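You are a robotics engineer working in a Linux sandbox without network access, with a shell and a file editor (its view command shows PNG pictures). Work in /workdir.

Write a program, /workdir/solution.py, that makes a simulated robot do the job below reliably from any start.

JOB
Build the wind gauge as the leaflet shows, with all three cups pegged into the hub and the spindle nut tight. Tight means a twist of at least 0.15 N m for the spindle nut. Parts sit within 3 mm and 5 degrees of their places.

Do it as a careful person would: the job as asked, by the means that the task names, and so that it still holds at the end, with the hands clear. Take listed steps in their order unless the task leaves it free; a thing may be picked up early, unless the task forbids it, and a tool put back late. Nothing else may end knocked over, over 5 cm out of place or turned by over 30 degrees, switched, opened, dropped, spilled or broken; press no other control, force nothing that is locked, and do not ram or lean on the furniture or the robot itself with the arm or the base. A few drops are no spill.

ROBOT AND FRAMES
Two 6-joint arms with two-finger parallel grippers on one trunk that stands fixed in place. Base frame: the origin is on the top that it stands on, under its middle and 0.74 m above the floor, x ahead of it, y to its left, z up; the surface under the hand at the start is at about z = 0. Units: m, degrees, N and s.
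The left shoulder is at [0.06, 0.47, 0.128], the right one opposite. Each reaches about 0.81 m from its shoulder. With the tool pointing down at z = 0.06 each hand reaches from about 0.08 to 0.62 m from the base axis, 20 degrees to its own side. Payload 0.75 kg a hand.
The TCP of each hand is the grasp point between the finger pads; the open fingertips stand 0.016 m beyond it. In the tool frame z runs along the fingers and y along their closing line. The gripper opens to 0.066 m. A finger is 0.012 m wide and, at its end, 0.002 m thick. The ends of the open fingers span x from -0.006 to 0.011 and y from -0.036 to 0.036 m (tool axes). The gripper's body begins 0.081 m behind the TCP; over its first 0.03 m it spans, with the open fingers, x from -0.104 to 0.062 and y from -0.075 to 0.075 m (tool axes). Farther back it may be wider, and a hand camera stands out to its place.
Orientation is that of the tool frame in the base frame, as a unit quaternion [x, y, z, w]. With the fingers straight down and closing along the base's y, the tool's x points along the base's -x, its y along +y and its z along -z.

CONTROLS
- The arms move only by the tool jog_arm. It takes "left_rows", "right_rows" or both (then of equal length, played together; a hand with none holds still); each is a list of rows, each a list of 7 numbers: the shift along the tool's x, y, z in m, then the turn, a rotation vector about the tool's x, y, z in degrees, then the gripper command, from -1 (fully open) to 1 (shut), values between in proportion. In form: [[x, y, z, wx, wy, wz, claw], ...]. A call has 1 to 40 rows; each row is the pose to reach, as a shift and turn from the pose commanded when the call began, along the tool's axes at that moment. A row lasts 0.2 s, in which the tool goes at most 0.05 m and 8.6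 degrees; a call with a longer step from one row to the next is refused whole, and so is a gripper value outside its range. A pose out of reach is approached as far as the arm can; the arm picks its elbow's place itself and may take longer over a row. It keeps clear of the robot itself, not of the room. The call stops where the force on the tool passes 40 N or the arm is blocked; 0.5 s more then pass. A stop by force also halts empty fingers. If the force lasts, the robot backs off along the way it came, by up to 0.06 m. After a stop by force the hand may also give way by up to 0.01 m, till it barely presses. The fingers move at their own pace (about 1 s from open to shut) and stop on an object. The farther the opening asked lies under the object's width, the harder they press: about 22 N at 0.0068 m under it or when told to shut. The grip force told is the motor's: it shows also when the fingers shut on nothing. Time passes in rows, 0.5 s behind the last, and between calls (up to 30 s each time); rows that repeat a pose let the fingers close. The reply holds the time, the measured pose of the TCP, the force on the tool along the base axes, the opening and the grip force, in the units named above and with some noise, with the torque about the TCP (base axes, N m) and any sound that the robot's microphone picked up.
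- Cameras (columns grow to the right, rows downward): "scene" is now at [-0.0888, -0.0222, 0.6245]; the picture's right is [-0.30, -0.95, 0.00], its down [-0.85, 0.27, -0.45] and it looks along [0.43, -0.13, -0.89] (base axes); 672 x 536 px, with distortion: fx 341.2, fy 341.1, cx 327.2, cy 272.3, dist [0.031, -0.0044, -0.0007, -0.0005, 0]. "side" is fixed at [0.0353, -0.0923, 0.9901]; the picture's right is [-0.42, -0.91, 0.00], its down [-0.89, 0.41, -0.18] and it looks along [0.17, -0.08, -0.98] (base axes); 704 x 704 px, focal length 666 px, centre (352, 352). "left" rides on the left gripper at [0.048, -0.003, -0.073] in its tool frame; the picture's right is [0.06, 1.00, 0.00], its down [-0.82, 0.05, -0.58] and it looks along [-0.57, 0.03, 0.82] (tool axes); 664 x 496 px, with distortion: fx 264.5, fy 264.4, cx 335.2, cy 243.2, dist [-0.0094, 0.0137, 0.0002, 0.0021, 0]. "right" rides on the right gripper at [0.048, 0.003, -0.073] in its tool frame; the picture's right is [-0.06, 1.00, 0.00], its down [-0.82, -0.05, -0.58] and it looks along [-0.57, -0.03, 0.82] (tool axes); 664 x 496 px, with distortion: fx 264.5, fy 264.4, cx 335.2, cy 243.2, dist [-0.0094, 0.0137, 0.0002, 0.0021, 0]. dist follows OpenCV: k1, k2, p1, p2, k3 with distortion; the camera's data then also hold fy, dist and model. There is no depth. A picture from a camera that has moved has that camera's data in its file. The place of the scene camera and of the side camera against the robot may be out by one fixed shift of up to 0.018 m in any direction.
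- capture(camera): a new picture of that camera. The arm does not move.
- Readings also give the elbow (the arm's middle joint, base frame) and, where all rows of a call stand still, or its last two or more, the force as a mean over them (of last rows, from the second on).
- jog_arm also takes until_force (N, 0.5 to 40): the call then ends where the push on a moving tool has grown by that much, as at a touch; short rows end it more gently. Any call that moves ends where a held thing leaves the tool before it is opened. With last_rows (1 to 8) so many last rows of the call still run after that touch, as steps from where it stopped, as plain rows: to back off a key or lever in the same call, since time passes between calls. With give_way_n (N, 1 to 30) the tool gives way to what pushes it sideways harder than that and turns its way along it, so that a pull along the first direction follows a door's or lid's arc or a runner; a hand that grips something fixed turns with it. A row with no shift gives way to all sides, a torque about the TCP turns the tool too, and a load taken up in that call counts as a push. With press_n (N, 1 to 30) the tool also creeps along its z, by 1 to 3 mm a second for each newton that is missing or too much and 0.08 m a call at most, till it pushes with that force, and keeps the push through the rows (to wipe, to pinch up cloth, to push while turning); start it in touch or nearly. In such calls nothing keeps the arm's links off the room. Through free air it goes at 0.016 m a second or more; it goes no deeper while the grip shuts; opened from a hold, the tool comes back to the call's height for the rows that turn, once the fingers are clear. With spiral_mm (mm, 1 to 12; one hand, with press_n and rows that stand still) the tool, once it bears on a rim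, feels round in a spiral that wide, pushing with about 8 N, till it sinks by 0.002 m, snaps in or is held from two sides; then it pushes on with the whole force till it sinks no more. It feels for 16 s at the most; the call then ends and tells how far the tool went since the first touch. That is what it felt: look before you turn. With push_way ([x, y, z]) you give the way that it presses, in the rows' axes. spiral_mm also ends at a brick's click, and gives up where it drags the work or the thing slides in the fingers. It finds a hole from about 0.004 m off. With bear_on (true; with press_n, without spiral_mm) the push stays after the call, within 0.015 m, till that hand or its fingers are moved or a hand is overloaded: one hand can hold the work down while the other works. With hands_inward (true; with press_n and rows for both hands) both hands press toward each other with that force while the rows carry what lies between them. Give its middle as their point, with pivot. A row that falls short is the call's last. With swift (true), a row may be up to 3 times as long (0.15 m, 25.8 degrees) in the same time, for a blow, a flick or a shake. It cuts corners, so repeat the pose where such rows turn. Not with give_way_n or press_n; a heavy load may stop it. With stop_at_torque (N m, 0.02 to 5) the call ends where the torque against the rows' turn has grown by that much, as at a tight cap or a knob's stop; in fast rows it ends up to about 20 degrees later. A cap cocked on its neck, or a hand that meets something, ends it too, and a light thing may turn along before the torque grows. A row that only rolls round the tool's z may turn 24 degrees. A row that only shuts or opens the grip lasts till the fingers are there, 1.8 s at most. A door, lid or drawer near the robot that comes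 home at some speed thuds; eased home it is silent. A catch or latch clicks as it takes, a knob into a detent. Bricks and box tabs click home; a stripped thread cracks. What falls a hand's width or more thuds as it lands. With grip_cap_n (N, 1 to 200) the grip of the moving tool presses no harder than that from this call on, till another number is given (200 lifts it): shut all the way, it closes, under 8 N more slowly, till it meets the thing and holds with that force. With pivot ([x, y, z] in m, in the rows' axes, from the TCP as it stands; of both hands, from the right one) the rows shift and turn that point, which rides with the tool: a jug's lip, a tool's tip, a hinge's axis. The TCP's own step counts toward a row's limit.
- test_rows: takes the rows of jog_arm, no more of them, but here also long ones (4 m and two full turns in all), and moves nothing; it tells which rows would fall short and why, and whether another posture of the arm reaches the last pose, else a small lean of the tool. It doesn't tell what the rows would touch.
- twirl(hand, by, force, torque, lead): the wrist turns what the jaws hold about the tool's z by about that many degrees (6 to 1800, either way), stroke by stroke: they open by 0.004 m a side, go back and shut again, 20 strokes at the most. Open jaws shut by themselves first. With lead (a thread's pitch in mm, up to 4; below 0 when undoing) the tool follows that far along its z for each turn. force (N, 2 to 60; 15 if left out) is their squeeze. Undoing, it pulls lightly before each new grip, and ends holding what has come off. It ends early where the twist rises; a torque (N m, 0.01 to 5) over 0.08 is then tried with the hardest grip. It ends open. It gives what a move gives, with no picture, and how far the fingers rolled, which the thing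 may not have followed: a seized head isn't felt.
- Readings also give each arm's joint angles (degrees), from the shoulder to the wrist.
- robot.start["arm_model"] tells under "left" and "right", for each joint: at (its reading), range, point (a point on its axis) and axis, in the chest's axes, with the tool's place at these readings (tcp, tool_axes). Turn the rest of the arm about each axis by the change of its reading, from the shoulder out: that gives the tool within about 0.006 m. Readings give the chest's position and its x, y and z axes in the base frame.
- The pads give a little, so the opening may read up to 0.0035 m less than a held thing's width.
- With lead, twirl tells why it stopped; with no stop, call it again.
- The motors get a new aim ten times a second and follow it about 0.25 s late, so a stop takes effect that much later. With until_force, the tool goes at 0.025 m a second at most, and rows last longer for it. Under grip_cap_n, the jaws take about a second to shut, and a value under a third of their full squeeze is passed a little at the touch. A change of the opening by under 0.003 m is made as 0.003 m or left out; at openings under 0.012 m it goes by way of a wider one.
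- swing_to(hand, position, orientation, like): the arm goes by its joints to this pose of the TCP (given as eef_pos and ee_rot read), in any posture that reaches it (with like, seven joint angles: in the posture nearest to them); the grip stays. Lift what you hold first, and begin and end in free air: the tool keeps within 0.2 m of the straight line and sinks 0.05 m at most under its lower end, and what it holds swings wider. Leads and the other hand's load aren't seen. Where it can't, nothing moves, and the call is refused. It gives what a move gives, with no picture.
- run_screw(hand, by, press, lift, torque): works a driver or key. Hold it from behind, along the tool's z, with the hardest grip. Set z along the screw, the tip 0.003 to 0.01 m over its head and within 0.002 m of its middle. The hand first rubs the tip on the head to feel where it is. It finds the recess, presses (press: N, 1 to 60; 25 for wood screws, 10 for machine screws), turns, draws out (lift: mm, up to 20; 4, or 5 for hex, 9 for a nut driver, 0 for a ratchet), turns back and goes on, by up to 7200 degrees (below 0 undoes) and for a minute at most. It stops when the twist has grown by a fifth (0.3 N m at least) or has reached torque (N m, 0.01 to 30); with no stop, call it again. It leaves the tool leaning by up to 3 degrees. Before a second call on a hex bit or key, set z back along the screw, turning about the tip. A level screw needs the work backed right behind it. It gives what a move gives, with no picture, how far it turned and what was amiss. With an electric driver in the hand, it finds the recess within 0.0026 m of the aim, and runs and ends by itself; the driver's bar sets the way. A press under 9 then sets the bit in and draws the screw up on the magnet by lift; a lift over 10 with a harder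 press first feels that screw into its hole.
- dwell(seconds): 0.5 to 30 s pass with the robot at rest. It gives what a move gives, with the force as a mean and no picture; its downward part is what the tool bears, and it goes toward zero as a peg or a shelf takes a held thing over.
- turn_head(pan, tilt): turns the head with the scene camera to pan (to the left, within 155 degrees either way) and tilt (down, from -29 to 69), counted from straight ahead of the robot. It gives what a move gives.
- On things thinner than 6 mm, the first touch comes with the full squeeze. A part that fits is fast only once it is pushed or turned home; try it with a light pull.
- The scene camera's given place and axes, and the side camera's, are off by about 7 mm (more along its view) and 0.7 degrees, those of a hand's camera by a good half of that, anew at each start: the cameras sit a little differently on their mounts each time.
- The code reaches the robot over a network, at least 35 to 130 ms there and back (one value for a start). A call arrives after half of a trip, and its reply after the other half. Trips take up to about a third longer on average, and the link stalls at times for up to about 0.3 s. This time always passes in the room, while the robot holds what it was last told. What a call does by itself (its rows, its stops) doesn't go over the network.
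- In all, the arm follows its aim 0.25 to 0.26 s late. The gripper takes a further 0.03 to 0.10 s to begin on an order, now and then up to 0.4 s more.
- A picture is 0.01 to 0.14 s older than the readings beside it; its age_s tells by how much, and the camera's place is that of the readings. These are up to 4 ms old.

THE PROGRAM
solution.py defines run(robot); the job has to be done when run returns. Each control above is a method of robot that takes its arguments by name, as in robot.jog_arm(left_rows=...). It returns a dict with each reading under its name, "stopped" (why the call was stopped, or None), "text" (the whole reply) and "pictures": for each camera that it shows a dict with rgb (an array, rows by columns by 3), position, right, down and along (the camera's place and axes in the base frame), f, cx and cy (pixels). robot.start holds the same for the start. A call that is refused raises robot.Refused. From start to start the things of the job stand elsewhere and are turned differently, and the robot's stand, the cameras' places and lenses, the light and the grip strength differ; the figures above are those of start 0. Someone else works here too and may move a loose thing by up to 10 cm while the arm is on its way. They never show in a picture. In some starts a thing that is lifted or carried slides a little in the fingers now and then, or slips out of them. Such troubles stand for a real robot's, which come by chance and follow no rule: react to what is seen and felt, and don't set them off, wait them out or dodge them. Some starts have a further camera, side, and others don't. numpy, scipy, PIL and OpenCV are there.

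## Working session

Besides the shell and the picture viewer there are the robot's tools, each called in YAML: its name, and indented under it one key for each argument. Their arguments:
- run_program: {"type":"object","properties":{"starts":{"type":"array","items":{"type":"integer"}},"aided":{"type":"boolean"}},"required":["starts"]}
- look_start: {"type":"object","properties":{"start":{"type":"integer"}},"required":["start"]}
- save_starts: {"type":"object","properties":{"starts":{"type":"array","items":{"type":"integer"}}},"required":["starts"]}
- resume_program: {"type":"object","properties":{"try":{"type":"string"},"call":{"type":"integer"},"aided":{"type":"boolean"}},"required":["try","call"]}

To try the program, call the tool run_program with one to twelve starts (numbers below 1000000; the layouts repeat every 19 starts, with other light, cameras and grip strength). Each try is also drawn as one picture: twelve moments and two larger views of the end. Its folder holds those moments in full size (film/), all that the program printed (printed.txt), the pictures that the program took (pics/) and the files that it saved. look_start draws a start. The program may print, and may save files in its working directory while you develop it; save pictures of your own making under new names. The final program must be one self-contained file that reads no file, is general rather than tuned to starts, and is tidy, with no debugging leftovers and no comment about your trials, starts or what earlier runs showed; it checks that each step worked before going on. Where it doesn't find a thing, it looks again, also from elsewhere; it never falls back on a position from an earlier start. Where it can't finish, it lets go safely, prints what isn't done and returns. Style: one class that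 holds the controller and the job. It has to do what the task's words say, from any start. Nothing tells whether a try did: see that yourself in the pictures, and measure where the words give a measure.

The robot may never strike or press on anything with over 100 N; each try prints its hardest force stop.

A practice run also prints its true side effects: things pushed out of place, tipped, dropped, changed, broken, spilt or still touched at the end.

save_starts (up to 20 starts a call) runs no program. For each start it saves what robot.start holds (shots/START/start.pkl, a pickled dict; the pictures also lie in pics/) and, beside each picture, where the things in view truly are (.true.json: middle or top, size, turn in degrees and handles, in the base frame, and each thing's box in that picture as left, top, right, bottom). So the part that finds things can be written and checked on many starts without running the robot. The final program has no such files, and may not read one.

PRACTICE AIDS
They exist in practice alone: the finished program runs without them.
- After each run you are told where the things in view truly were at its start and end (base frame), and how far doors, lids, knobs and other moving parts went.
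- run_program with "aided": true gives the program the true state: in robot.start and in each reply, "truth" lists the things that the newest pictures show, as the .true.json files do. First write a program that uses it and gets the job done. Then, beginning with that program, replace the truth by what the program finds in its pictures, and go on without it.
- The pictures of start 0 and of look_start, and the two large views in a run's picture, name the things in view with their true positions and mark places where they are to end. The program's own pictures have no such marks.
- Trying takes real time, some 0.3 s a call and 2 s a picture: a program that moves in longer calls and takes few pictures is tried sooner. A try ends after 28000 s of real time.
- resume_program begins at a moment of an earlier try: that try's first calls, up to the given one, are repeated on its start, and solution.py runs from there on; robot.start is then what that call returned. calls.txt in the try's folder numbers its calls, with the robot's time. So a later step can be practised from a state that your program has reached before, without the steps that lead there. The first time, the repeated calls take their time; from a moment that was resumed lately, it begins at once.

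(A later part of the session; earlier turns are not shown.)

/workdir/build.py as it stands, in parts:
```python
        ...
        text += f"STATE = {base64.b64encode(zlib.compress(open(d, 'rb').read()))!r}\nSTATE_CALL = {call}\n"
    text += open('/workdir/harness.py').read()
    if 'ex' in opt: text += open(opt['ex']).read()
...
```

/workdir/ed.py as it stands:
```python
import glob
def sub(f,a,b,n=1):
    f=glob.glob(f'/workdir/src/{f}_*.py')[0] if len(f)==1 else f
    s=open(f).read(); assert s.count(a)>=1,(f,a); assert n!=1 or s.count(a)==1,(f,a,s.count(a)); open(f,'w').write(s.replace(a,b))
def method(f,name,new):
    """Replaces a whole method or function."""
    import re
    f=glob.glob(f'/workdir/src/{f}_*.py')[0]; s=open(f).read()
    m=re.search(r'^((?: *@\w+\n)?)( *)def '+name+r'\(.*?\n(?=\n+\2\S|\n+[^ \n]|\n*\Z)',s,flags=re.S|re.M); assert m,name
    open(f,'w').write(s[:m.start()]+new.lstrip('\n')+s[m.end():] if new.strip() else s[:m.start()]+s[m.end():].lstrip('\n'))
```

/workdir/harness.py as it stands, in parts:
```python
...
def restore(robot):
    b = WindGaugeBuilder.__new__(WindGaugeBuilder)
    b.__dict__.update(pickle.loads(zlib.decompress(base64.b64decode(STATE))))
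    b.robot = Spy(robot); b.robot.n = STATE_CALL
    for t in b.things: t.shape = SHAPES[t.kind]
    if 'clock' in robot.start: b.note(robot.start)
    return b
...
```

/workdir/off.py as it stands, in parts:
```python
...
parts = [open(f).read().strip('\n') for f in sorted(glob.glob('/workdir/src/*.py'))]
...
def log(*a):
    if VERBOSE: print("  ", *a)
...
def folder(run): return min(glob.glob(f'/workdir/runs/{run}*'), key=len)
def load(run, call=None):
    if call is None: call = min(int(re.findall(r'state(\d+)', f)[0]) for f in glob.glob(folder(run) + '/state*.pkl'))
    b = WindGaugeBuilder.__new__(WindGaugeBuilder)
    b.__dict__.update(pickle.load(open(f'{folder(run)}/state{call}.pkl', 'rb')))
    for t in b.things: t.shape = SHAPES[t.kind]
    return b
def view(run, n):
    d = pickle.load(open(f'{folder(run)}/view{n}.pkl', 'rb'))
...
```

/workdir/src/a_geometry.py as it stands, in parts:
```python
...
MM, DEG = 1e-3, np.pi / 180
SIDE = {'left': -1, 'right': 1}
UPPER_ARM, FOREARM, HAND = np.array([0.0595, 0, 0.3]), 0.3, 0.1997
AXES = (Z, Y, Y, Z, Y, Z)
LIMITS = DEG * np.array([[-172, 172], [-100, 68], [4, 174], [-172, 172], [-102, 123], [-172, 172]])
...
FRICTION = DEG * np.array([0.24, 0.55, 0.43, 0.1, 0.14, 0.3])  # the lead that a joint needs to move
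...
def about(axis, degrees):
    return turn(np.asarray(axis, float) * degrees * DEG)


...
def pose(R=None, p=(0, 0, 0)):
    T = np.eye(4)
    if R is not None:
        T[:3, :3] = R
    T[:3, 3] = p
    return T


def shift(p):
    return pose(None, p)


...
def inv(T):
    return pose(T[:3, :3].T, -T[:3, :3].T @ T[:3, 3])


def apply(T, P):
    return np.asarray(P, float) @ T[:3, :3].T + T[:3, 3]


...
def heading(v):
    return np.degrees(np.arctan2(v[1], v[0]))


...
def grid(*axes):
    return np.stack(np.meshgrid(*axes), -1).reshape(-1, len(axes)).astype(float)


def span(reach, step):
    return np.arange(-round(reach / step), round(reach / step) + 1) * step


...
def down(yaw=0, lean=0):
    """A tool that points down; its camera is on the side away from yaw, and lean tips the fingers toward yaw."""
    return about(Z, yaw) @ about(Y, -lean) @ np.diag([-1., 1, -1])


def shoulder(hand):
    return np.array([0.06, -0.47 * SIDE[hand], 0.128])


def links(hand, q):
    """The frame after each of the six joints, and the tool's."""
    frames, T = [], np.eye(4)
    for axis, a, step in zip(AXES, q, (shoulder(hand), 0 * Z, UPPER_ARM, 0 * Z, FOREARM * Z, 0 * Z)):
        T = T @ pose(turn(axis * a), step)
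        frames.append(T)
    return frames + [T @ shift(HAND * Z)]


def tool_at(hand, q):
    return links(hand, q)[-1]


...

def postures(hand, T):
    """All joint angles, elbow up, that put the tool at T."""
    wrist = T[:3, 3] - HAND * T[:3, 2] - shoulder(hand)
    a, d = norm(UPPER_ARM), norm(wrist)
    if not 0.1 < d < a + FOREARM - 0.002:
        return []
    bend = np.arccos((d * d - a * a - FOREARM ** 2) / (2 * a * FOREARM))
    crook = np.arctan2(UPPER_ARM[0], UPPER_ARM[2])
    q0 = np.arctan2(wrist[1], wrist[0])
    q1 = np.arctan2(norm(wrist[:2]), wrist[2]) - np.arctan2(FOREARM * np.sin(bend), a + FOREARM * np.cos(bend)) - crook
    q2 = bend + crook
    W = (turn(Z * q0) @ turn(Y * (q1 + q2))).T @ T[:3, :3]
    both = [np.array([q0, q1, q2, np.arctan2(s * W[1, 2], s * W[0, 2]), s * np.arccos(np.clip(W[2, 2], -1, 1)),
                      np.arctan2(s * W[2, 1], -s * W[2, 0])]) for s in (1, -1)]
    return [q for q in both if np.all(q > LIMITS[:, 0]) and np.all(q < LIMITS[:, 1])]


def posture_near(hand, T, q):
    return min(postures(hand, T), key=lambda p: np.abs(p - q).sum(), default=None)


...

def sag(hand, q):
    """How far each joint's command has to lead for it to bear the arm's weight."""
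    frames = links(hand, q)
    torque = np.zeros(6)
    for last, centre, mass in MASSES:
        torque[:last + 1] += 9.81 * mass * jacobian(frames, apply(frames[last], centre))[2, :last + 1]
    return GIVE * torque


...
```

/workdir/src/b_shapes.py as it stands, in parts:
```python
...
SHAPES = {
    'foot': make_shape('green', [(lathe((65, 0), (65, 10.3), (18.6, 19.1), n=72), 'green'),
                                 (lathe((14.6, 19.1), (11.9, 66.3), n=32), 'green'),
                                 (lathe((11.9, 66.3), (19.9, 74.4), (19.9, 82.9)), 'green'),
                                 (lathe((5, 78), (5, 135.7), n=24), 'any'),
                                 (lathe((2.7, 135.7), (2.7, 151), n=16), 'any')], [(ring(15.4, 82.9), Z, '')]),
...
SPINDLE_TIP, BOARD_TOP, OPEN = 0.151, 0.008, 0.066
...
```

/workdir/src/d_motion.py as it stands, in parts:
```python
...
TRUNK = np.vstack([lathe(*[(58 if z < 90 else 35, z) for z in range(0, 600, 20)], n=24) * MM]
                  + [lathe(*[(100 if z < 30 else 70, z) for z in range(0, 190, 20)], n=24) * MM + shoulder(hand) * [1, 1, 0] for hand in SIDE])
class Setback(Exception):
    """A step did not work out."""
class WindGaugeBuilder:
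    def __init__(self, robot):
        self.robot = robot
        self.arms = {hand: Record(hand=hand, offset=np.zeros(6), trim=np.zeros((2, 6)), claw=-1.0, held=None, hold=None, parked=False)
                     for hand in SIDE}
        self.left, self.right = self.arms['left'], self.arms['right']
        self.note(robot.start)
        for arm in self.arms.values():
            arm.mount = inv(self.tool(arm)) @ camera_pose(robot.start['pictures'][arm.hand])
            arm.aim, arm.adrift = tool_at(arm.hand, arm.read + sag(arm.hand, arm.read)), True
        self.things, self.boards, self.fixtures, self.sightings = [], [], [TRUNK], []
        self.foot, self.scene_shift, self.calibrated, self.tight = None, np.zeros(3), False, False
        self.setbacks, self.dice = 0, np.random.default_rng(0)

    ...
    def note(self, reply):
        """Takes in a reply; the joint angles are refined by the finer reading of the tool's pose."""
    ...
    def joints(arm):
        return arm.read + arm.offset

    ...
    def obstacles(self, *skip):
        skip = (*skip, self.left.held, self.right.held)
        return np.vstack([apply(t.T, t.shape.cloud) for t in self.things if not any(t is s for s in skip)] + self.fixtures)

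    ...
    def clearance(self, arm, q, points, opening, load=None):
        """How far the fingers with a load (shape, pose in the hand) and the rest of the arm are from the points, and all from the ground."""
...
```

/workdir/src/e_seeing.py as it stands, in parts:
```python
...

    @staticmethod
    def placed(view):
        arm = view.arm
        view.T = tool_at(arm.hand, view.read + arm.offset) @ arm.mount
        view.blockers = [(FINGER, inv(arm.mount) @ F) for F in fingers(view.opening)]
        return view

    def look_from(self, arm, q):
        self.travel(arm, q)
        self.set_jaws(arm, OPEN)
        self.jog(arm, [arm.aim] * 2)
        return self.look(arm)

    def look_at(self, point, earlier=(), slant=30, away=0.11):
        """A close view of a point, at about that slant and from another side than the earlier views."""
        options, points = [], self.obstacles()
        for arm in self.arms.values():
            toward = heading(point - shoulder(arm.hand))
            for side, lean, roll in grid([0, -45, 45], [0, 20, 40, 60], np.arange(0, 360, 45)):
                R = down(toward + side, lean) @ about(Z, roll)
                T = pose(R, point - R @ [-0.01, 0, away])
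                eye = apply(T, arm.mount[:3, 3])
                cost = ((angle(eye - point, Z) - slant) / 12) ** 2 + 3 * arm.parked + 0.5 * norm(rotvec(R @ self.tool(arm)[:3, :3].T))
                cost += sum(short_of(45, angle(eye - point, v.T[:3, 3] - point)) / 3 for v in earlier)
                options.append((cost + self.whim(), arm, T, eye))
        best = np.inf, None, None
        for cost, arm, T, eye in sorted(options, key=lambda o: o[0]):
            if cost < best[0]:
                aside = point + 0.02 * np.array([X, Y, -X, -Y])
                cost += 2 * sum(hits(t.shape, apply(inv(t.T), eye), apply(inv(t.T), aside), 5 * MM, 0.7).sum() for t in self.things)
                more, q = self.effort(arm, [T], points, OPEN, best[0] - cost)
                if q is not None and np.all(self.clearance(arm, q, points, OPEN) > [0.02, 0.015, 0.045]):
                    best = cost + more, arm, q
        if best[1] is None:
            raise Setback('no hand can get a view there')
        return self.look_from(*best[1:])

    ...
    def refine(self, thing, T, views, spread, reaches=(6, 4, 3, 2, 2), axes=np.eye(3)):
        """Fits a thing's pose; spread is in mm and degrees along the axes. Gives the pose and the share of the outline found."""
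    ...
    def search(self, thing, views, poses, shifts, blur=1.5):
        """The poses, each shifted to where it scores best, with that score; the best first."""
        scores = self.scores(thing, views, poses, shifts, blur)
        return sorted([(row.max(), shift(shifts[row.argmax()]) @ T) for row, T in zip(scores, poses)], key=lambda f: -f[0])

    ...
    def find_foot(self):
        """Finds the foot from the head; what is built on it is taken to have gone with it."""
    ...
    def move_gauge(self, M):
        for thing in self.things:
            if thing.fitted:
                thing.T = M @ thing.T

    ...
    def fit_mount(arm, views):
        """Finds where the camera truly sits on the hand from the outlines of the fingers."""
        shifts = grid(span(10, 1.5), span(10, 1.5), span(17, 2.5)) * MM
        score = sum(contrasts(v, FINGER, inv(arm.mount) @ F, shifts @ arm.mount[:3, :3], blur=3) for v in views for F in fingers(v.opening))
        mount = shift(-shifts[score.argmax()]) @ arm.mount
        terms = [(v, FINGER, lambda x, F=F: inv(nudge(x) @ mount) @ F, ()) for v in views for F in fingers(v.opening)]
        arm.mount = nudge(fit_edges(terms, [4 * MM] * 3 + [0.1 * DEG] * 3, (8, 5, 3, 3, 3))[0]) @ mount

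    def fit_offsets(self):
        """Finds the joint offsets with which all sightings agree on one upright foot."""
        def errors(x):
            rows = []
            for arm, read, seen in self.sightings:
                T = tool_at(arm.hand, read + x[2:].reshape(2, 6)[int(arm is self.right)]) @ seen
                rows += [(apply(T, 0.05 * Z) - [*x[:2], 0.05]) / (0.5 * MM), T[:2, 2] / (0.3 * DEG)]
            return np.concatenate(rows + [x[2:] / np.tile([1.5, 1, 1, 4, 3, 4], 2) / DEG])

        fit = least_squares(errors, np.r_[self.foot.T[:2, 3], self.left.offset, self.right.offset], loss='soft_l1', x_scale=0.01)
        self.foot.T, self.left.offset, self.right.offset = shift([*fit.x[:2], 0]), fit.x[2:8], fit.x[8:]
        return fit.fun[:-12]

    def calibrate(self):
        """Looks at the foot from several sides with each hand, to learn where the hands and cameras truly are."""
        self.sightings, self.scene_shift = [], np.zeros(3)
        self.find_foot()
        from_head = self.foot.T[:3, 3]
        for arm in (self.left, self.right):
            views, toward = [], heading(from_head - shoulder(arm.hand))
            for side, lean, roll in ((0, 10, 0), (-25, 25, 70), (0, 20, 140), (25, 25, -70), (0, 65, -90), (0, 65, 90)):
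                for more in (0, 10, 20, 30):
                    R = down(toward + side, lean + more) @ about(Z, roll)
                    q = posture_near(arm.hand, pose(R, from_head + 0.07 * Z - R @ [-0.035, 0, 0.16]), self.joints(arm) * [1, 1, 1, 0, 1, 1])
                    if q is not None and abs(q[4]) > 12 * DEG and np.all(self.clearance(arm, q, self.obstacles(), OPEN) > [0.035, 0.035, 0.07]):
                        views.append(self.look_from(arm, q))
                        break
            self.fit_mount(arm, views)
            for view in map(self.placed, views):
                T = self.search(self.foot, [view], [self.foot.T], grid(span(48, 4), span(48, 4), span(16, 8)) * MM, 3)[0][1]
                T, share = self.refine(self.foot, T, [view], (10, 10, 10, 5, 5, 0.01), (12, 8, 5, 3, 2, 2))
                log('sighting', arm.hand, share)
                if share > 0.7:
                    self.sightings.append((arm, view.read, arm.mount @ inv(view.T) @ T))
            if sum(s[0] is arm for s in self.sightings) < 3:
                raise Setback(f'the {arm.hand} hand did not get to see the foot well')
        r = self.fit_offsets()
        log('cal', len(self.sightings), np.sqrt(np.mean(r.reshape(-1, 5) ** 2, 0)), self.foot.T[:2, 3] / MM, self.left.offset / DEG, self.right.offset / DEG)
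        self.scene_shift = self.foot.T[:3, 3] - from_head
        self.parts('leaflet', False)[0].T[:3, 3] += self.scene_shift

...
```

```bash
cd /workdir; cp -r src old/src_ctx5; cat t30.py; echo ------; cat t33.py; echo ------; cat t35.py; echo -----; cat t34.py; echo ----; cat t23.py
```

```text
from off import *
import off, sys
off.VERBOSE=False
out={}
for run in sys.argv[2:]:
    b=load(run); b.things=[b.foot]; rows=[]
    for n in sorted(int(re.findall(r'view(\d+)',f)[0]) for f in glob.glob(folder(run)+'/view*.pkl')):
        v=view(run,n); arm=b.arms[v.hand]; v.arm=arm; b.placed(v)
        th=[t for t in v.truth or [] if t['name']=='wind gauge foot']
        if not th: continue
        c=project(v,apply(inv(v.T),b.foot.T[:3,3]+0.03*Z)); d=norm(v.T[:3,3]-b.foot.T[:3,3])
        if not(40<c[0]<620 and 30<c[1]<300 and d<0.4 and (inv(v.T)@b.foot.T)[2,3]>0.05): continue
        T=b.search(b.foot,[v],[b.foot.T],grid(span(16,4),span(16,4),span(8,8))*MM,3)[0][1]
        T,share=b.refine(b.foot,T,[v],(10,10,10,5,5,0.01),(12,8,5,3,2,2))
        line=outline(v,b.foot.shape,inv(v.T)@T,v.blockers)
        rows.append(dict(n=n,hand=v.hand,read=v.read,seen=inv(v.T)@T,mount=arm.mount,share=share,foot=np.array(th[0]['centre']),pts=line.outer.sum()))
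    out[run]=rows; print(run,len(rows),sum(r['share']>0.7 for r in rows),flush=True)
pickle.dump(out,open(sys.argv[1],'wb'))
------
from off import *
D={}
for k in 'abc': D.update(pickle.load(open(f'sight_{k}.pkl','rb')))
def run(rows,ncal,sd_shift,sd_mount,sd_off=(1.5,1,1,4,3,4),sp=0.5,st=0.3):
    def err(x,R):
        out=[]
        for r in R:
            p=x[2:].reshape(2,12)[int(r['hand']=='right')]
            T=shift(p[6:9])@tool_at(r['hand'],r['read']+p[:6])@shift(p[9:])@r['mount']@r['seen']
            out.append(np.r_[(apply(T,0.05*Z)-[*x[:2],0.05])/(sp*MM),T[:2,2]/(st*DEG)])
        return np.array(out)
    cal=[r for r in rows if r['n']<=ncal and r['share']>0.7]; test=[r for r in rows if r['n']>ncal and r['share']>0.7 and r['pts']>100]
    sd=np.tile(np.r_[np.array(sd_off)*DEG,np.array(sd_shift)*MM,[sd_mount*MM]*3],2)
    s=least_squares(lambda x:np.r_[err(x,cal).ravel(),x[2:]/sd],np.r_[rows[0]['foot'][:2],np.zeros(24)],loss='soft_l1',x_scale=0.01)
    e=err(s.x,cal)*([sp]*3+[st]*2); t=err(s.x,test)*([sp]*3+[st]*2)
    return s.x,f"{np.sqrt(np.mean(e[:,:3]**2)):.1f}/{np.sqrt(np.mean(e[:,3:]**2)):.1f} > {np.sqrt(np.mean(t[:,:3]**2)):.1f} (max {norm(t[:,:3]).max():.1f})/{np.sqrt(np.mean(t[:,3:]**2)):.1f} foot {norm(s.x[:2]-rows[0]['foot'][:2])/MM:.0f} |"
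for name,rows in D.items():
    ncal=int([l for l in open(folder(name)+'/log.txt') if ' cal ' in l][0].split()[0])
    print(name[4:].ljust(8),*[run(rows,ncal,*a)[1] for a in (([.01]*3,.01),([3,6,3],.01),([2,6,1],.7,(0.6,0.5,0.5,4,2,3)))],flush=True)
------
from off import *
D={}
for k in 'abc': D.update(pickle.load(open(f'sight_{k}.pkl','rb')))
def fit(rows,hand,terms):
    def err(x):
        out=[]
        for r in rows:
            T=tool_at(hand,r['read']+x[:6])
            if 'alpha' in terms: T[:3,3]-=x[12]*10*(T[:3,3]-tool_at(hand,r['read'])[:3,3])
            if 'shift' in terms: T=shift(x[6:9]*.2)@T
            if 'tilt' in terms: T=shift(shoulder(hand))@pose(turn([x[13],x[14],0]))@shift(-shoulder(hand))@T
            T=T@shift(x[9:12]*.03)@r['mount']@r['seen']
            out.append(np.r_[(apply(T,0.05*Z)-[*r['foot'][:2],0.05])/(0.5*MM),T[:2,2]/(0.3*DEG)])
        return np.r_[np.concatenate(out),x/(4*DEG)]
    s=least_squares(err,np.zeros(15),loss='soft_l1',x_scale=0.01)
    return s.x,s.cost
for run,rows in D.items():
    for hand in SIDE:
        R=[r for r in rows if r['hand']==hand and r['share']>0.75 and r['pts']>120]
        if len(R)<8: continue
        F=[fit(R,hand,m) for m in ((),('shift',),('alpha',),('alpha','shift'),('shift','tilt'))]
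        print(run[4:],hand,len(R),[round(f[1]) for f in F],F[1][0][:6]/DEG,F[1][0][6:9]*200,F[1][0][9:12]*30,'a',round(F[2][0][12]*10,2),round(F[3][0][12]*10,2),F[4][0][13:]/DEG,flush=True)
-----
from off import *
from mont import mont
ims=[]
for run,st,n in (('026_start8',338,234),('026_start8',338,272),('026_start1',289,308),('026_start8',338,312)):
    b=load(run,st); v=view(run,n); hub=b.parts('hub',True)[0]; b.things=[t for t in b.things if t.fitted and t.kind!='cup']
    th=[t for t in v.truth if t['name']=='rotor hub'][0]
    hub.T=b.foot.T@pose(about(Z,th['yaw']),PARTS['hub'].seat*Z)
    ims.append(zoom(v,[(hub.shape,hub.T),(b.foot.shape,b.foot.T)],apply(hub.T,[0,0,0.005])+0.0*X,130,2))
    found=b.search(hub,[v],[b.spin(a)@hub.T for a in span(10,5)],grid(span(8,1),span(8,1),span(8,1))*MM)
    T,share=b.refine(hub,found[0][1],[v],(3,3,3,0.3,0.3,3),(4,3,2,2))
    print(run,n,v.hand,(v.read+v.offset)/DEG,'search',round(found[0][0],2),gap(hub.T,found[0][1])*U,'fit',gap(hub.T,T)*U,round(share,2),'cam',(v.T[:3,3]-hub.T[:3,3])/MM)
    ims.append(zoom(v,[(hub.shape,T)],apply(hub.T,[0,0,0.005]),130,2))
mont(ims[::2]+ims[1::2],'v/a.jpg',4,0.8)
----
from off import *
from mont import mont
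import time
ims=[]
def test(run,last,kind,b=None):
    b=load(run)
    have=sorted(int(re.findall(r'view(\d+)',f)[0]) for f in glob.glob(folder(run)+'/view*.pkl'))
    vs=[view(run,n) for n in have if n<=last][-2:]
    aim=apply(vs[-1].tool,[-.01,0,.11])
    th=min([t for t in vs[-1].truth if NAMES.get(t['name'])==kind],key=lambda t:norm(t['centre']-aim))
    it=iter(vs); b.look_at=lambda *a,**k: next(it); b.things=[t for t in b.things if t.kind!=kind and not(t.fitted and t.kind!='foot')]
    t0=time.time(); ok=b.inspect(kind,np.r_[th['centre'][:2],.012],None); t=b.things[-1]
    print(run,last,kind,ok,(apply(t.T,t.shape.middle)-th['centre'])/MM, round(tilt(t.T)), th['tilt'],round(time.time()-t0,1))
    ims.extend(zoom(v,[(t.shape,t.T)]*ok,aim,60,2) for v in vs)
if __name__=='__main__':
    for a in (('024',184,'bearing'),('024',190,'hub'),('024',196,'cap'),('024',202,'nut'),('023_start5',77,'cap'),('023_start0',86,'cap'),('023_start8',94,'nut'),('023_start0',100,'nut'),('023_start0',70,'cup')): test(*a)
    mont(ims,'v/a.jpg',6,1)
    ims.clear()
    for a in (('025',227,'bearing'),):
        b=load('024',202); b.things=[t for t in b.things if t.kind!='bearing']
        for pair in ((227,278),(278,227),(452,227)):
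            vs=[view('025',n) for n in pair]; it=iter(vs); b.look_at=lambda *a,**k: next(it)
            ok=b.inspect('bearing',np.array([.4325,-.4125,.012]),None); t=b.things.pop() if ok else None
            print(pair,ok,ok and (apply(t.T,t.shape.middle)/MM,tilt(t.T)))
            ims.extend(zoom(v,[(t.shape,t.T)] if ok else [],np.array([.44,-.418,.015]),40,3) for v in vs)
    for run in ('023_start0','023_start5','023_start8','023_start15'):
        n=int([l for l in open(folder(run)+'/log.txt') if 'inspect bearing' in l][-1].split()[0]); test(run,n,'bearing')
    mont(ims,'v/a.jpg',6,1)
```

```bash
cd /workdir; for s in 8 15 1 2 3 4 6 7; do echo "== $s"; grep -E " (cal|SETBACK|blocked|felt|sighting) " runs/026_start$s/log.txt | cut -c1-170 | awk '{ if ($2=="sighting") printf "%s ", $4; else print }'; done
```

```text
== 8
0.95 0.90 0.92 0.97 0.88 0.87 0.82 0.96 0.99 0.88 0.83 0.86 43 cal 12 [1.1 0.7 0.8 2.1 1.7] [335.3 -43.4] [ 0.1  0.1  0.4  2.5  2.3 -0.1] [-1.2 -0.7  0.9  5.3 -1.   0.2]
179 blocked 41.06 36.50
180 felt [-1.1 -1.6 -1.7  1.7 -2.  -1.2]
234 SETBACK the gauge is not where it was
272 SETBACK the gauge is not where it was
464 SETBACK the cap is no longer where it was
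== 15
0.91 0.92 0.97 0.95 0.93 0.94 0.86 0.96 0.99 0.91 0.85 0.95 43 cal 12 [1.1 1.1 0.6 1.6 0.8] [335.6 -97.5] [-1.1  0.2  0.2  3.1 -0.2  2.3] [-0.5  0.   0.2  1.7  0.1  2.2]
291 blocked 12.97 8.30
292 felt [ 1.1  0.2 -3.5  1.7 -2.1  1.7]
345 SETBACK the cup slipped out of the fingers
401 blocked 12.60 8.30
402 felt [ 0.2 -0.1 -2.5  1.3 -1.6  0.3]
490 SETBACK the cap is no longer where it was
582 blocked 3.48 0.00
583 felt [ 1.1  0.  -3.   2.  -0.1  3.6]
== 1
0.93 0.90 0.93 0.95 0.86 0.85 0.92 0.95 0.99 0.86 0.85 0.91 43 cal 12 [1.6 1.7 1.6 1.8 1.9] [336.9 -53. ] [ 0.8  0.1  0.2 -2.9 -0.4  0.9] [-1.2  0.  -0.2  0.2  2.7 -0.3]
236 blocked 26.93 24.00
237 felt [ 0.9 -0.3 -0.6  0.3 -0.9 -2.3]
278 blocked 42.55 39.50
279 felt [-0.5 -2.7 -2.3  2.9 -1.9  0. ]
308 SETBACK the gauge is not where it was
378 blocked 13.51 8.30
379 felt [ 1.1  0.9 -2.   0.6 -1.4 -0.1]
412 SETBACK the cup is no longer where it was
478 blocked 16.48 11.30
479 felt [ 1.4 -2.9 -0.9 -1.1 -0.9  0.1]
509 SETBACK the left arm cannot reach that far
579 blocked 14.46 11.30
580 felt [ 1.2 -1.7 -1.7 -2.4 -0.6 -1.2]
634 blocked 8.99 5.50
635 felt [-1.2 -1.3 -1.5  2.4 -1.   1. ]
== 2
0.94 0.93 0.94 0.91 0.92 0.72 0.92 0.97 0.89 36 cal 9 [1.1 1.6 0.9 2.3 0.8] [ 334.5 -149.1] [-0.4  0.   0.3  1.3  0.4 -3.7] [ 2.3  0.7 -0.3 -5.2 -0.7  2.1]
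220 blocked 14.33 11.30
221 felt [ 0.   0.1 -0.9  0.8 -1.   0.2]
278 blocked 14.47 11.30
279 felt [ 1.4 -0.4 -2.2 -3.1 -1.5  3.3]
380 SETBACK the cap does not sit right
== 3
0.64 0.65 0.99 0.94 0.90 0.92 0.96 0.98 0.97 0.90 0.88 0.92 43 cal 10 [0.6 1.2 1.1 4.5 3.1] [343.3 -51.5] [ 2.1 -0.6  0.1 -6.3 -0.4  2.1] [-1.5 -0.1  0.3  2.8 -0.8 -0.1]
180 blocked 42.50 39.50
181 felt [-0.1  0.4 -0.6  1.7 -1.1 -0.4]
291 blocked 14.31 11.30
292 felt [ 6.8 -1.  -2.4 -2.9 -3.1 -3.1]
303 SETBACK the cup does not sit right
334 SETBACK the gauge is not where it was
399 blocked 14.76 11.30
400 felt [ 1.  -2.4 -1.5  2.2 -1.   3.8]
562 blocked 3.56 0.00
563 felt [ 0.4 -0.9 -2.2  1.1 -0.7 -0.3]
== 4
0.92 0.94 0.95 0.97 0.90 0.91 0.95 0.96 1.00 0.92 37 cal 10 [1.5 1.5 0.7 0.7 1.3] [336.4 -98.4] [-0.7  0.5 -0.1  2.5  0.3  1.9] [ 0.4 -0.  -0.  -0.8 -0.   1.3]
175 blocked 40.26 36.50
176 felt [ 0.2 -0.8 21.7 -1.3  0.2 -0.6]
298 blocked 12.58 8.30
299 felt [-0.4 -0.7 -1.9 -1.4 -0.8  0.5]
426 SETBACK the cap does not sit right
450 SETBACK the nut slipped out of the fingers
472 SETBACK the nut is no longer where it was
517 blocked 5.21 2.00
518 felt [-0.7 -1.  -0.7  0.7 -0.1  0.1]
== 6
0.92 0.91 0.87 0.96 0.43 0.89 0.94 0.95 0.99 0.88 37 cal 9 [1.7 1.4 1.  2.1 0.7] [ 336.1 -150.6] [ 0.8 -0.5  0.2 -1.8  0.9 -5.7] [ 0.1  0.  -0.  -0.3  0.5  3.2]
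369 blocked 15.25 11.30
370 felt [-1.4 -2.3 -0.5  1.1 -1.6  1.4]
478 blocked 9.50 5.50
479 felt [-0.6 -0.9 -1.6  0.4 -0.2  0.2]
== 7
0.89 0.93 0.96 0.85 0.83 0.91 0.89 0.64 0.98 0.92 38 cal 9 [1.2 1.3 1.7 3.2 3.7] [ 327.5 -154.8] [-1.8  0.4 -0.7  2.2 -0.3 -1.8] [ 1.8 -0.7  1.1 -5.4  0.6 -1.2]
263 blocked 55.20 51.00
264 felt [ 0.3 -1.   1.4  2.7 -0.1  0.7]
376 blocked 42.56 39.50
377 felt [ 0.7 -1.  -0.9  0.7 -0.7  0.6]
387 SETBACK the gauge is not where it was
394 SETBACK the gauge is not where it was
479 blocked 16.14 11.30
480 felt [ 0.1 -1.6  2.2  1.4 -0.5  0.5]
491 SETBACK the gauge is not where it was
498 SETBACK the gauge is not where it was
567 blocked 20.39 17.30
568 felt [-1.8  0.9 -1.4 -1.8 -1.3 -1.4]
579 SETBACK the cup does not sit right
591 SETBACK the cup is no longer where it was
648 SETBACK the cup does not sit right
657 SETBACK the gauge is not where it was
746 blocked 12.55 8.30
747 felt [ 0.9 -0.5 -2.3  0.3  1.9  0.2]
793 blocked 11.55 8.50
794 felt [-0.1 -0.9  0.5  0.4 -0.3 -0.1]
```

```bash
cd /workdir; cat > e1.py <<'EOF'
from ed import *
import re, glob
sub('a','''def shoulder(hand):
    return np.array([0.06, -0.47 * SIDE[hand], 0.128])


def links(hand, q):
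    """The frame after each of the six joints, and the tool's."""''','''def links(base, q):
    """The frame after each of the six joints of an arm with its shoulder at base, and the tool's."""''')
sub('a',"SIDE = {'left': -1, 'right': 1}\n","SIDE = {'left': -1, 'right': 1}\nSHOULDER = {hand: np.array([0.06, -0.47 * side, 0.128]) for hand, side in SIDE.items()}\n")
sub('a','(shoulder(hand), 0 * Z','(base, 0 * Z')
sub('a','''def tool_at(hand, q):
    return links(hand, q)[-1]''','''def tool_at(base, q):
    return links(base, q)[-1]''')
sub('a','def postures(hand, T):','def postures(base, T):')
sub('a','T[:3, 2] - shoulder(hand)','T[:3, 2] - base')
sub('a','''def posture_near(hand, T, q):
    return min(postures(hand, T)''','''def posture_near(base, T, q):
    return min(postures(base, T)''')
sub('a','def sag(hand, q):','def sag(q):')
sub('a','    frames = links(hand, q)\n    torque','    frames = links(np.zeros(3), q)\n    torque')
sub('c','shoulder(hand)','SHOULDER[hand]') if 'shoulder(hand)' in open(glob.glob('src/c_*')[0]).read() else None
for f in sorted(glob.glob('src/[d-h]*.py')):
    s=open(f).read()
    s=s.replace('shoulder(hand)','SHOULDER[hand]').replace('shoulder(arm.hand)','arm.base').replace('sag(arm.hand, ','sag(')
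    s=re.sub(r'(postures|posture_near|links|tool_at)\(arm\.hand, ',r'\1(arm.base, ',s)
    open(f,'w').write(s)
EOF
python3 e1.py; grep -n -E "tool_at|links\(" src/[d-h]*.py | cut -c1-190
```

```text
src/d_motion.py:25:            arm.aim, arm.adrift = tool_at(arm.base, arm.read + sag(arm.read)), True
src/d_motion.py:37:            frames, weight = links(hand, q), np.repeat([1 / (0.1 * MM), 1 / (0.05 * DEG)], 3)
src/d_motion.py:47:            arm.aim, arm.adrift = tool_at(arm.base, self.command(arm, self.joints(arm), np.zeros(6))), True
src/d_motion.py:59:        return tool_at(arm.base, self.joints(arm))
src/d_motion.py:94:        aims = [tool_at(arm.base, self.command(arm, p, way)) for p in np.linspace(start, q, 40)]
src/d_motion.py:97:        reply = self.jog(arm, [tool_at(arm.base, self.command(arm, start + t * (q - start), way)) for t in ends])
src/d_motion.py:120:            aims.append(tool_at(arm.base, self.command(arm, q, way)))
src/d_motion.py:171:        frames = links(arm.base, q)
src/d_motion.py:231:        T = tool_at(arm.base, q)
src/d_motion.py:237:                T = tool_at(arm.base, higher)
src/e_seeing.py:12:        view.T = tool_at(arm.base, view.read + arm.offset) @ arm.mount
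src/e_seeing.py:131:                T = tool_at(arm.base, read + x[2:].reshape(2, 6)[int(arm is self.right)]) @ seen
```

```bash
cd /workdir; cat > e2.py <<'EOF'
from ed import *
sub('d','''        self.arms = {hand: Record(hand=hand, offset=np.zeros(6), trim=np.zeros((2, 6)), claw=-1.0, held=None, hold=None, parked=False)
                     for hand in SIDE}''','''        self.arms = {hand: Record(hand=hand, base=SHOULDER[hand], offset=np.zeros(6), trim=np.zeros((2, 6)), claw=-1.0,
                                  held=None, hold=None, parked=False, adrift=True) for hand in SIDE}''')
sub('d',"arm.aim, arm.adrift = tool_at(arm.base, arm.read + sag(arm.read)), True","arm.aim = self.command(arm, arm.read)")
sub('d',"self.things, self.boards, self.fixtures, self.sightings = [], [], [TRUNK], []","self.things, self.boards, self.fixtures = [], [], [TRUNK]")
sub('d',"links(hand, q), np.repeat","links(SHOULDER[hand], q), np.repeat")
sub('d',"tool_at(arm.base, self.command(arm, self.joints(arm), np.zeros(6))), True","self.command(arm, self.joints(arm)), True")
method('d','command','''
    @staticmethod
    def command(arm, q, way=0.0):
        """The pose to ask for so that the soft joints, moving that way, end at q."""
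        lead = sag(q) + way * (FRICTION + np.where(way > 0, arm.trim[0], arm.trim[1]))
        return tool_at(SHOULDER[arm.hand], q - arm.offset + lead)
''')
sub('d',"[tool_at(arm.base, self.command(arm, p, way)) for p","[self.command(arm, p, way) for p")
sub('d',"[tool_at(arm.base, self.command(arm, start + t * (q - start), way)) for t in ends]","[self.command(arm, start + t * (q - start), way) for t in ends]")
sub('d',"aims.append(tool_at(arm.base, self.command(arm, q, way)))","aims.append(self.command(arm, q, way))")
method('e','fit_offsets','''
    def fit_arms(self, sightings):
        """Finds the flaws of the arms with which all sightings agree on one upright foot.

        A sighting is a view and the foot's pose in it; an arm's flaws are its joints' offsets and shifts of its base and camera.
        """
        spread = np.tile(np.r_[np.array([1, 0.6, 0.6, 4, 2, 3]) * DEG, np.array([2, 6, 1.5, 0.8, 0.8, 0.8]) * MM], 2)

        def errors(x):
            rows = []
            for view, seen in sightings:
                offset, base, camera = np.split(x[2:].reshape(2, 12)[int(view.arm is self.right)], [6, 9])
                T = tool_at(SHOULDER[view.arm.hand] + base, view.read + offset) @ shift(camera) @ view.arm.mount @ seen
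                rows += [(apply(T, 0.05 * Z) - [*x[:2], 0.05]) / (0.5 * MM), T[:2, 2] / (0.3 * DEG)]
            return np.concatenate(rows + [x[2:] / spread])

        x = least_squares(errors, np.r_[self.foot.T[:2, 3], 0 * spread], loss='soft_l1', x_scale=0.01).x
        log('cal', len(sightings), np.sqrt(np.mean(errors(x)[:-24].reshape(-1, 5) ** 2, 0)), x[:2] / MM, *(x[2:].reshape(2, 12) * np.repeat([57.3, 1e3], 6)))
        self.move_gauge(shift([*x[:2], 0]) @ inv(self.foot.T))
        for arm, flaws in zip((self.left, self.right), x[2:].reshape(2, 12)):
            arm.offset, arm.base, arm.mount = flaws[:6], SHOULDER[arm.hand] + flaws[6:9], shift(flaws[9:]) @ arm.mount

    def foot_views(self, arm):
        """Views of the foot from several sides."""
        foot = self.foot.T[:3, 3]
        for side, lean, roll in ((0, 10, 0), (-25, 25, 70), (0, 20, 140), (25, 25, -70), (0, 65, -90), (0, 65, 90)):
            for more in (0, 10, 20, 30):
                R = down(heading(foot - arm.base) + side, lean + more) @ about(Z, roll)
                q = posture_near(arm.base, pose(R, foot + 0.07 * Z - R @ [-0.035, 0, 0.16]), self.joints(arm) * [1, 1, 1, 0, 1, 1])
                if q is not None and abs(q[4]) > 12 * DEG and np.all(self.clearance(arm, q, self.obstacles(), OPEN) > [0.035, 0.035, 0.07]):
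                    yield self.look_from(arm, q)
                    break

    def sight_foot(self, views, reach):
        """The sightings of the foot in the views that show it well."""
        for view in map(self.placed, views):
            T = self.search(self.foot, [view], [self.foot.T], grid(span(reach, 4), span(reach, 4), span(reach / 3, 4)) * MM, 3)[0][1]
            T, share = self.refine(self.foot, T, [view], (10, 10, 10, 5, 5, 0.01), (12, 8, 5, 3, 2, 2))
            log('sighting', view.arm.hand, share)
            if share > 0.7:
                yield view, inv(view.T) @ T
''')
method('e','calibrate','''
    def calibrate(self):
        """Looks at the foot from several sides with each hand, to learn where the hands and cameras truly are."""
        self.scene_shift = np.zeros(3)
        self.find_foot()
        from_head, views = self.foot.T[:3, 3], []
        for arm in (self.left, self.right):
            own = list(self.foot_views(arm))
            self.fit_mount(arm, own)
            views += own
        for reach in (48, 12):
            sightings = list(self.sight_foot(views, reach))
            self.fit_arms(sightings)
        if any(sum(view.arm is arm for view, _ in sightings) < 3 for arm in self.arms.values()):
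            raise Setback('the hands did not get to see the foot well')
        self.scene_shift = self.foot.T[:3, 3] - from_head
        self.parts('leaflet', False)[0].T[:3, 3] += self.scene_shift
''')
sub('off.py',"    for t in b.things: t.shape = SHAPES[t.kind]\n    return b","    for t in b.things: t.shape = SHAPES[t.kind]\n    for a in b.arms.values(): a.base = getattr(a, 'base', SHOULDER[a.hand])\n    return b")
sub('harness.py',"    if 'clock' in robot.start: b.note(robot.start)","    for a in b.arms.values(): a.base = getattr(a, 'base', SHOULDER[a.hand])\n    if 'clock' in robot.start: b.note(robot.start)")
EOF
python3 e2.py; cat > t36.py <<'EOF'
from off import *
import off, sys, time, json
off.VERBOSE=False
MOUNT=pickle.load(open('mount.pkl','rb'))
def recal(run):
    b=load(run); b.things=[b.foot]+b.parts('leaflet',False)
    ncal=int([l for l in open(folder(run)+'/log.txt') if ' cal ' in l][0].split()[0])
    vs=[view(run,n) for n in sorted(int(re.findall(r'view(\d+)',f)[0]) for f in glob.glob(folder(run)+'/view*.pkl')) if n<=ncal]
    head=shift(-b.scene_shift)@b.foot.T
    for v in vs: v.arm=b.arms[v.hand]; v.arm.mount=v.mount; v.arm.offset=np.zeros(6); v.arm.base=SHOULDER[v.hand]
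    def ff(): b.foot.T=head
    b.find_foot=ff; b.foot_views=lambda arm:[v for v in vs if v.arm is arm]
    b.calibrate(); del b.find_foot, b.foot_views
    return b,vs
if __name__=='__main__':
    off.log=lambda *a: print(*a) if a[0]=='cal' else print(round(a[2],2),end=' ')
    for s in sys.argv[1:]:
        t=time.time(); b,vs=recal('026_start'+s); print(s,[t['centre'] for t in vs[0].truth if 'foot' in t['name']],round(time.time()-t))
        pickle.dump((b.foot.T,{h:(a.offset,a.base,a.mount) for h,a in b.arms.items()}),open(f'cal026_{s}.pkl','wb'))
EOF
python3 t36.py 8 15 1 2 3 4 6 7
```

```text
0.96 0.9 0.91 0.97 0.88 0.88 0.82 0.96 0.96 0.89 0.83 0.86 cal 12 [1.2 0.7 0.6 3.4 1.7] [331.6 -42.9] [-0.2  0.2  0.3  2.5  2.3 -0.2 -0.2  2.1 -0.4  0.4  0.1 -1.1] [-0.6 -0.1  0.7  5.3 -1.   0.4  0.2 -2.1  2.   0.  -0.2 -1. ]
0.96 0.93 0.99 0.97 0.88 0.86 0.93 0.97 1.0 0.9 0.84 0.87 cal 12 [0.3 0.3 0.5 0.9 0.5] [331.6 -43.1] [-0.3  0.3  0.2  2.5  2.3 -0.  -0.2  1.6 -0.5  0.   0.2 -0.4] [-0.7 -0.3  0.7  5.3 -1.   0.5  0.2 -1.6  1.  -0.   0.1 -0.3]
8 [[0.337, -0.05, 0.076]] 4
0.91 0.93 0.97 0.95 0.94 0.93 0.79 0.96 0.99 0.9 0.85 0.95 cal 12 [1.  0.5 0.4 2.5 1.4] [334.9 -98.1] [-1.1  0.2  0.1  3.1 -0.2  2.  -0.3 -0.1 -0.2 -0.2 -0.4 -0. ] [-0.4 -0.1  0.4  1.7 -0.   1.9  0.3  0.1  0.1  0.7 -0.3 -0.5]
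0.91 0.92 0.99 0.95 0.93 0.93 0.85 0.96 0.99 0.89 0.86 0.95 cal 12 [0.2 0.3 0.2 0.7 0.7] [334.7 -98.4] [-1.1  0.3  0.1  3.1 -0.1  2.1 -0.3 -0.3 -0.3 -0.1  0.1 -0.2] [-0.5 -0.1  0.5  1.7 -0.   2.2  0.3  0.3  0.4  0.1 -0.2 -0.3]
15 [[0.337, -0.1, 0.076]] 4
0.93 0.9 0.93 0.94 0.85 0.86 0.93 0.95 0.99 0.87 0.85 0.91 cal 12 [0.7 1.  1.2 1.5 2.2] [330.5 -52.4] [ 0.2 -0.   0.5 -2.9 -0.5  0.9 -0.   2.6  0.5  1.   0.  -0.4] [-0.3 -0.1 -0.1  0.2  2.8  0.   0.  -2.6 -1.3  0.7  0.3 -1.3]
0.93 0.9 0.93 0.94 0.85 0.86 0.93 0.95 0.99 0.86 0.84 0.9 cal 12 [0.7 0.7 1.1 0.8 1.2] [330.5 -53.1] [ 0.2  0.   0.4 -2.9 -0.5  0.9 -0.   2.4  0.1 -0.  -0.2 -0.2] [-0.4 -0.  -0.1  0.2  2.7  0.1  0.  -2.4 -1.   0.3  0.2 -0.4]
1 [[0.337, -0.05, 0.076]] 4
0.94 0.93 0.95 0.91 0.92 0.73 0.93 0.96 0.9 cal 9 [1.3 0.5 0.6 2.8 0.7] [ 338.4 -151.3] [-0.1 -0.   0.4  1.3  0.4 -3.6  0.2 -4.5  0.1  0.5  0.6 -0.1] [ 1.3  0.2  0.2 -5.3 -0.6  2.2 -0.2  4.5  0.1  1.  -0.4 -0. ]
0.94 0.95 0.96 0.91 0.92 0.83 0.93 0.98 0.89 cal 9 [0.3 0.3 0.3 0.6 0.7] [ 339.9 -150.8] [ 0.1 -0.   0.4  1.3  0.4 -3.6  0.2 -4.8  0.1  0.1  0.1 -0.1] [ 1.3  0.4  0.  -5.3 -0.7  1.3 -0.2  4.8  0.1  0.1 -0.6 -0.2]
2 [[0.337, -0.15, 0.076]] 2
0.65 0.88 0.99 0.94 0.9 0.92 0.95 0.98 0.99 0.9 0.89 0.92 cal 11 [1.8 0.9 0.6 3.8 3.1] [334.4 -51.5] [ 1.2 -0.5  0.1 -6.1 -0.7  1.6  0.1  5.9 -0.2  1.2 -0.7 -0.3] [-0.3  0.1  0.1  2.8 -0.7 -0.  -0.1 -5.9  0.7 -0.2  0.2 -0.3]
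0.92 0.88 0.99 0.94 0.9 0.91 0.95 0.98 1.0 0.91 0.87 0.92 cal 12 [0.6 0.2 0.6 1.  1.2] [335.3 -52.4] [ 1.2 -0.3 -0.1 -6.1 -0.6  1.5  0.1  6.3 -0.6  0.  -0.4  0.1] [-0.5  0.1  0.1  2.8 -0.7  0.  -0.1 -6.3  0.5 -0.1  0.1 -0.2]
3 [[0.337, -0.05, 0.076]] 4
0.92 0.94 0.96 0.97 0.9 0.91 0.95 0.96 1.0 0.91 cal 10 [0.3 0.4 0.5 0.8 1.3] [338.4 -97.7] [-0.4  0.3  0.2  2.5  0.2  1.9 -0.1 -1.7 -0.8  0.9 -0.9 -0.4] [ 0.1  0.1 -0.  -0.8 -0.1  1.2  0.1  1.7  0.2 -0.3 -0.2 -0.2]
0.92 0.93 0.98 0.97 0.92 0.88 0.95 0.97 0.99 0.89 cal 10 [0.3 0.4 0.5 1.  1.4] [338.4 -97.5] [-0.5  0.3  0.2  2.4  0.2  1.9 -0.1 -1.9 -0.4  0.1  0.1 -0.2] [ 0.1  0.1 -0.1 -0.8 -0.1  1.1  0.1  1.9  0.2 -0.1 -0.1 -0.1]
4 [[0.337, -0.1, 0.076]] 3
0.93 0.92 0.89 0.96 0.44 0.88 0.94 0.95 0.98 0.89 cal 9 [1.  0.5 0.6 2.1 0.7] [ 335.  -150.4] [ 0.6 -0.4  0.  -1.6  1.  -5.8  0.2  0.2 -0.3  1.1  0.6 -1.1] [ 0.2  0.1 -0.  -0.3  0.6  3.6 -0.2 -0.2  0.2  0.2  0.5 -0.1]
0.93 0.93 0.93 0.96 0.84 0.91 0.94 0.96 1.0 0.89 cal 10 [0.2 0.2 0.4 0.9 1. ] [ 334.6 -150.2] [ 0.6 -0.4  0.  -1.6  1.  -6.1  0.2  0.1 -0.1  0.2 -0.3 -0.5] [ 0.2  0.   0.  -0.3  0.6  3.9 -0.2 -0.1  0.2  0.   0.4 -0.1]
6 [[0.337, -0.15, 0.076]] 3
0.89 0.92 0.96 0.83 0.84 0.9 0.88 0.62 0.99 0.92 cal 9 [0.2 0.3 1.5 3.  3.6] [ 336.6 -154. ] [-0.9  0.1 -0.3  2.1 -0.3 -1.9 -0.1 -5.1 -0.9  0.8 -0.9 -0.2] [ 0.5 -0.3  0.4 -5.4  0.9 -0.4  0.1  5.1 -0.5 -0.5  0.6  0.3]
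0.9 0.92 0.95 0.85 0.82 0.91 0.95 0.85 0.99 0.91 cal 10 [0.2 0.1 0.7 0.9 0.9] [ 340.  -152.6] [-0.6  0.1 -0.3  2.1 -0.3 -1.9  0.  -5.4 -0.8  0.1 -0.  -0.1] [ 0.7  0.2  0.1 -5.7  0.6 -0.2 -0.   5.4  0.3  0.5 -0.7 -0.2]
7 [[0.337, -0.15, 0.076]] 3
```

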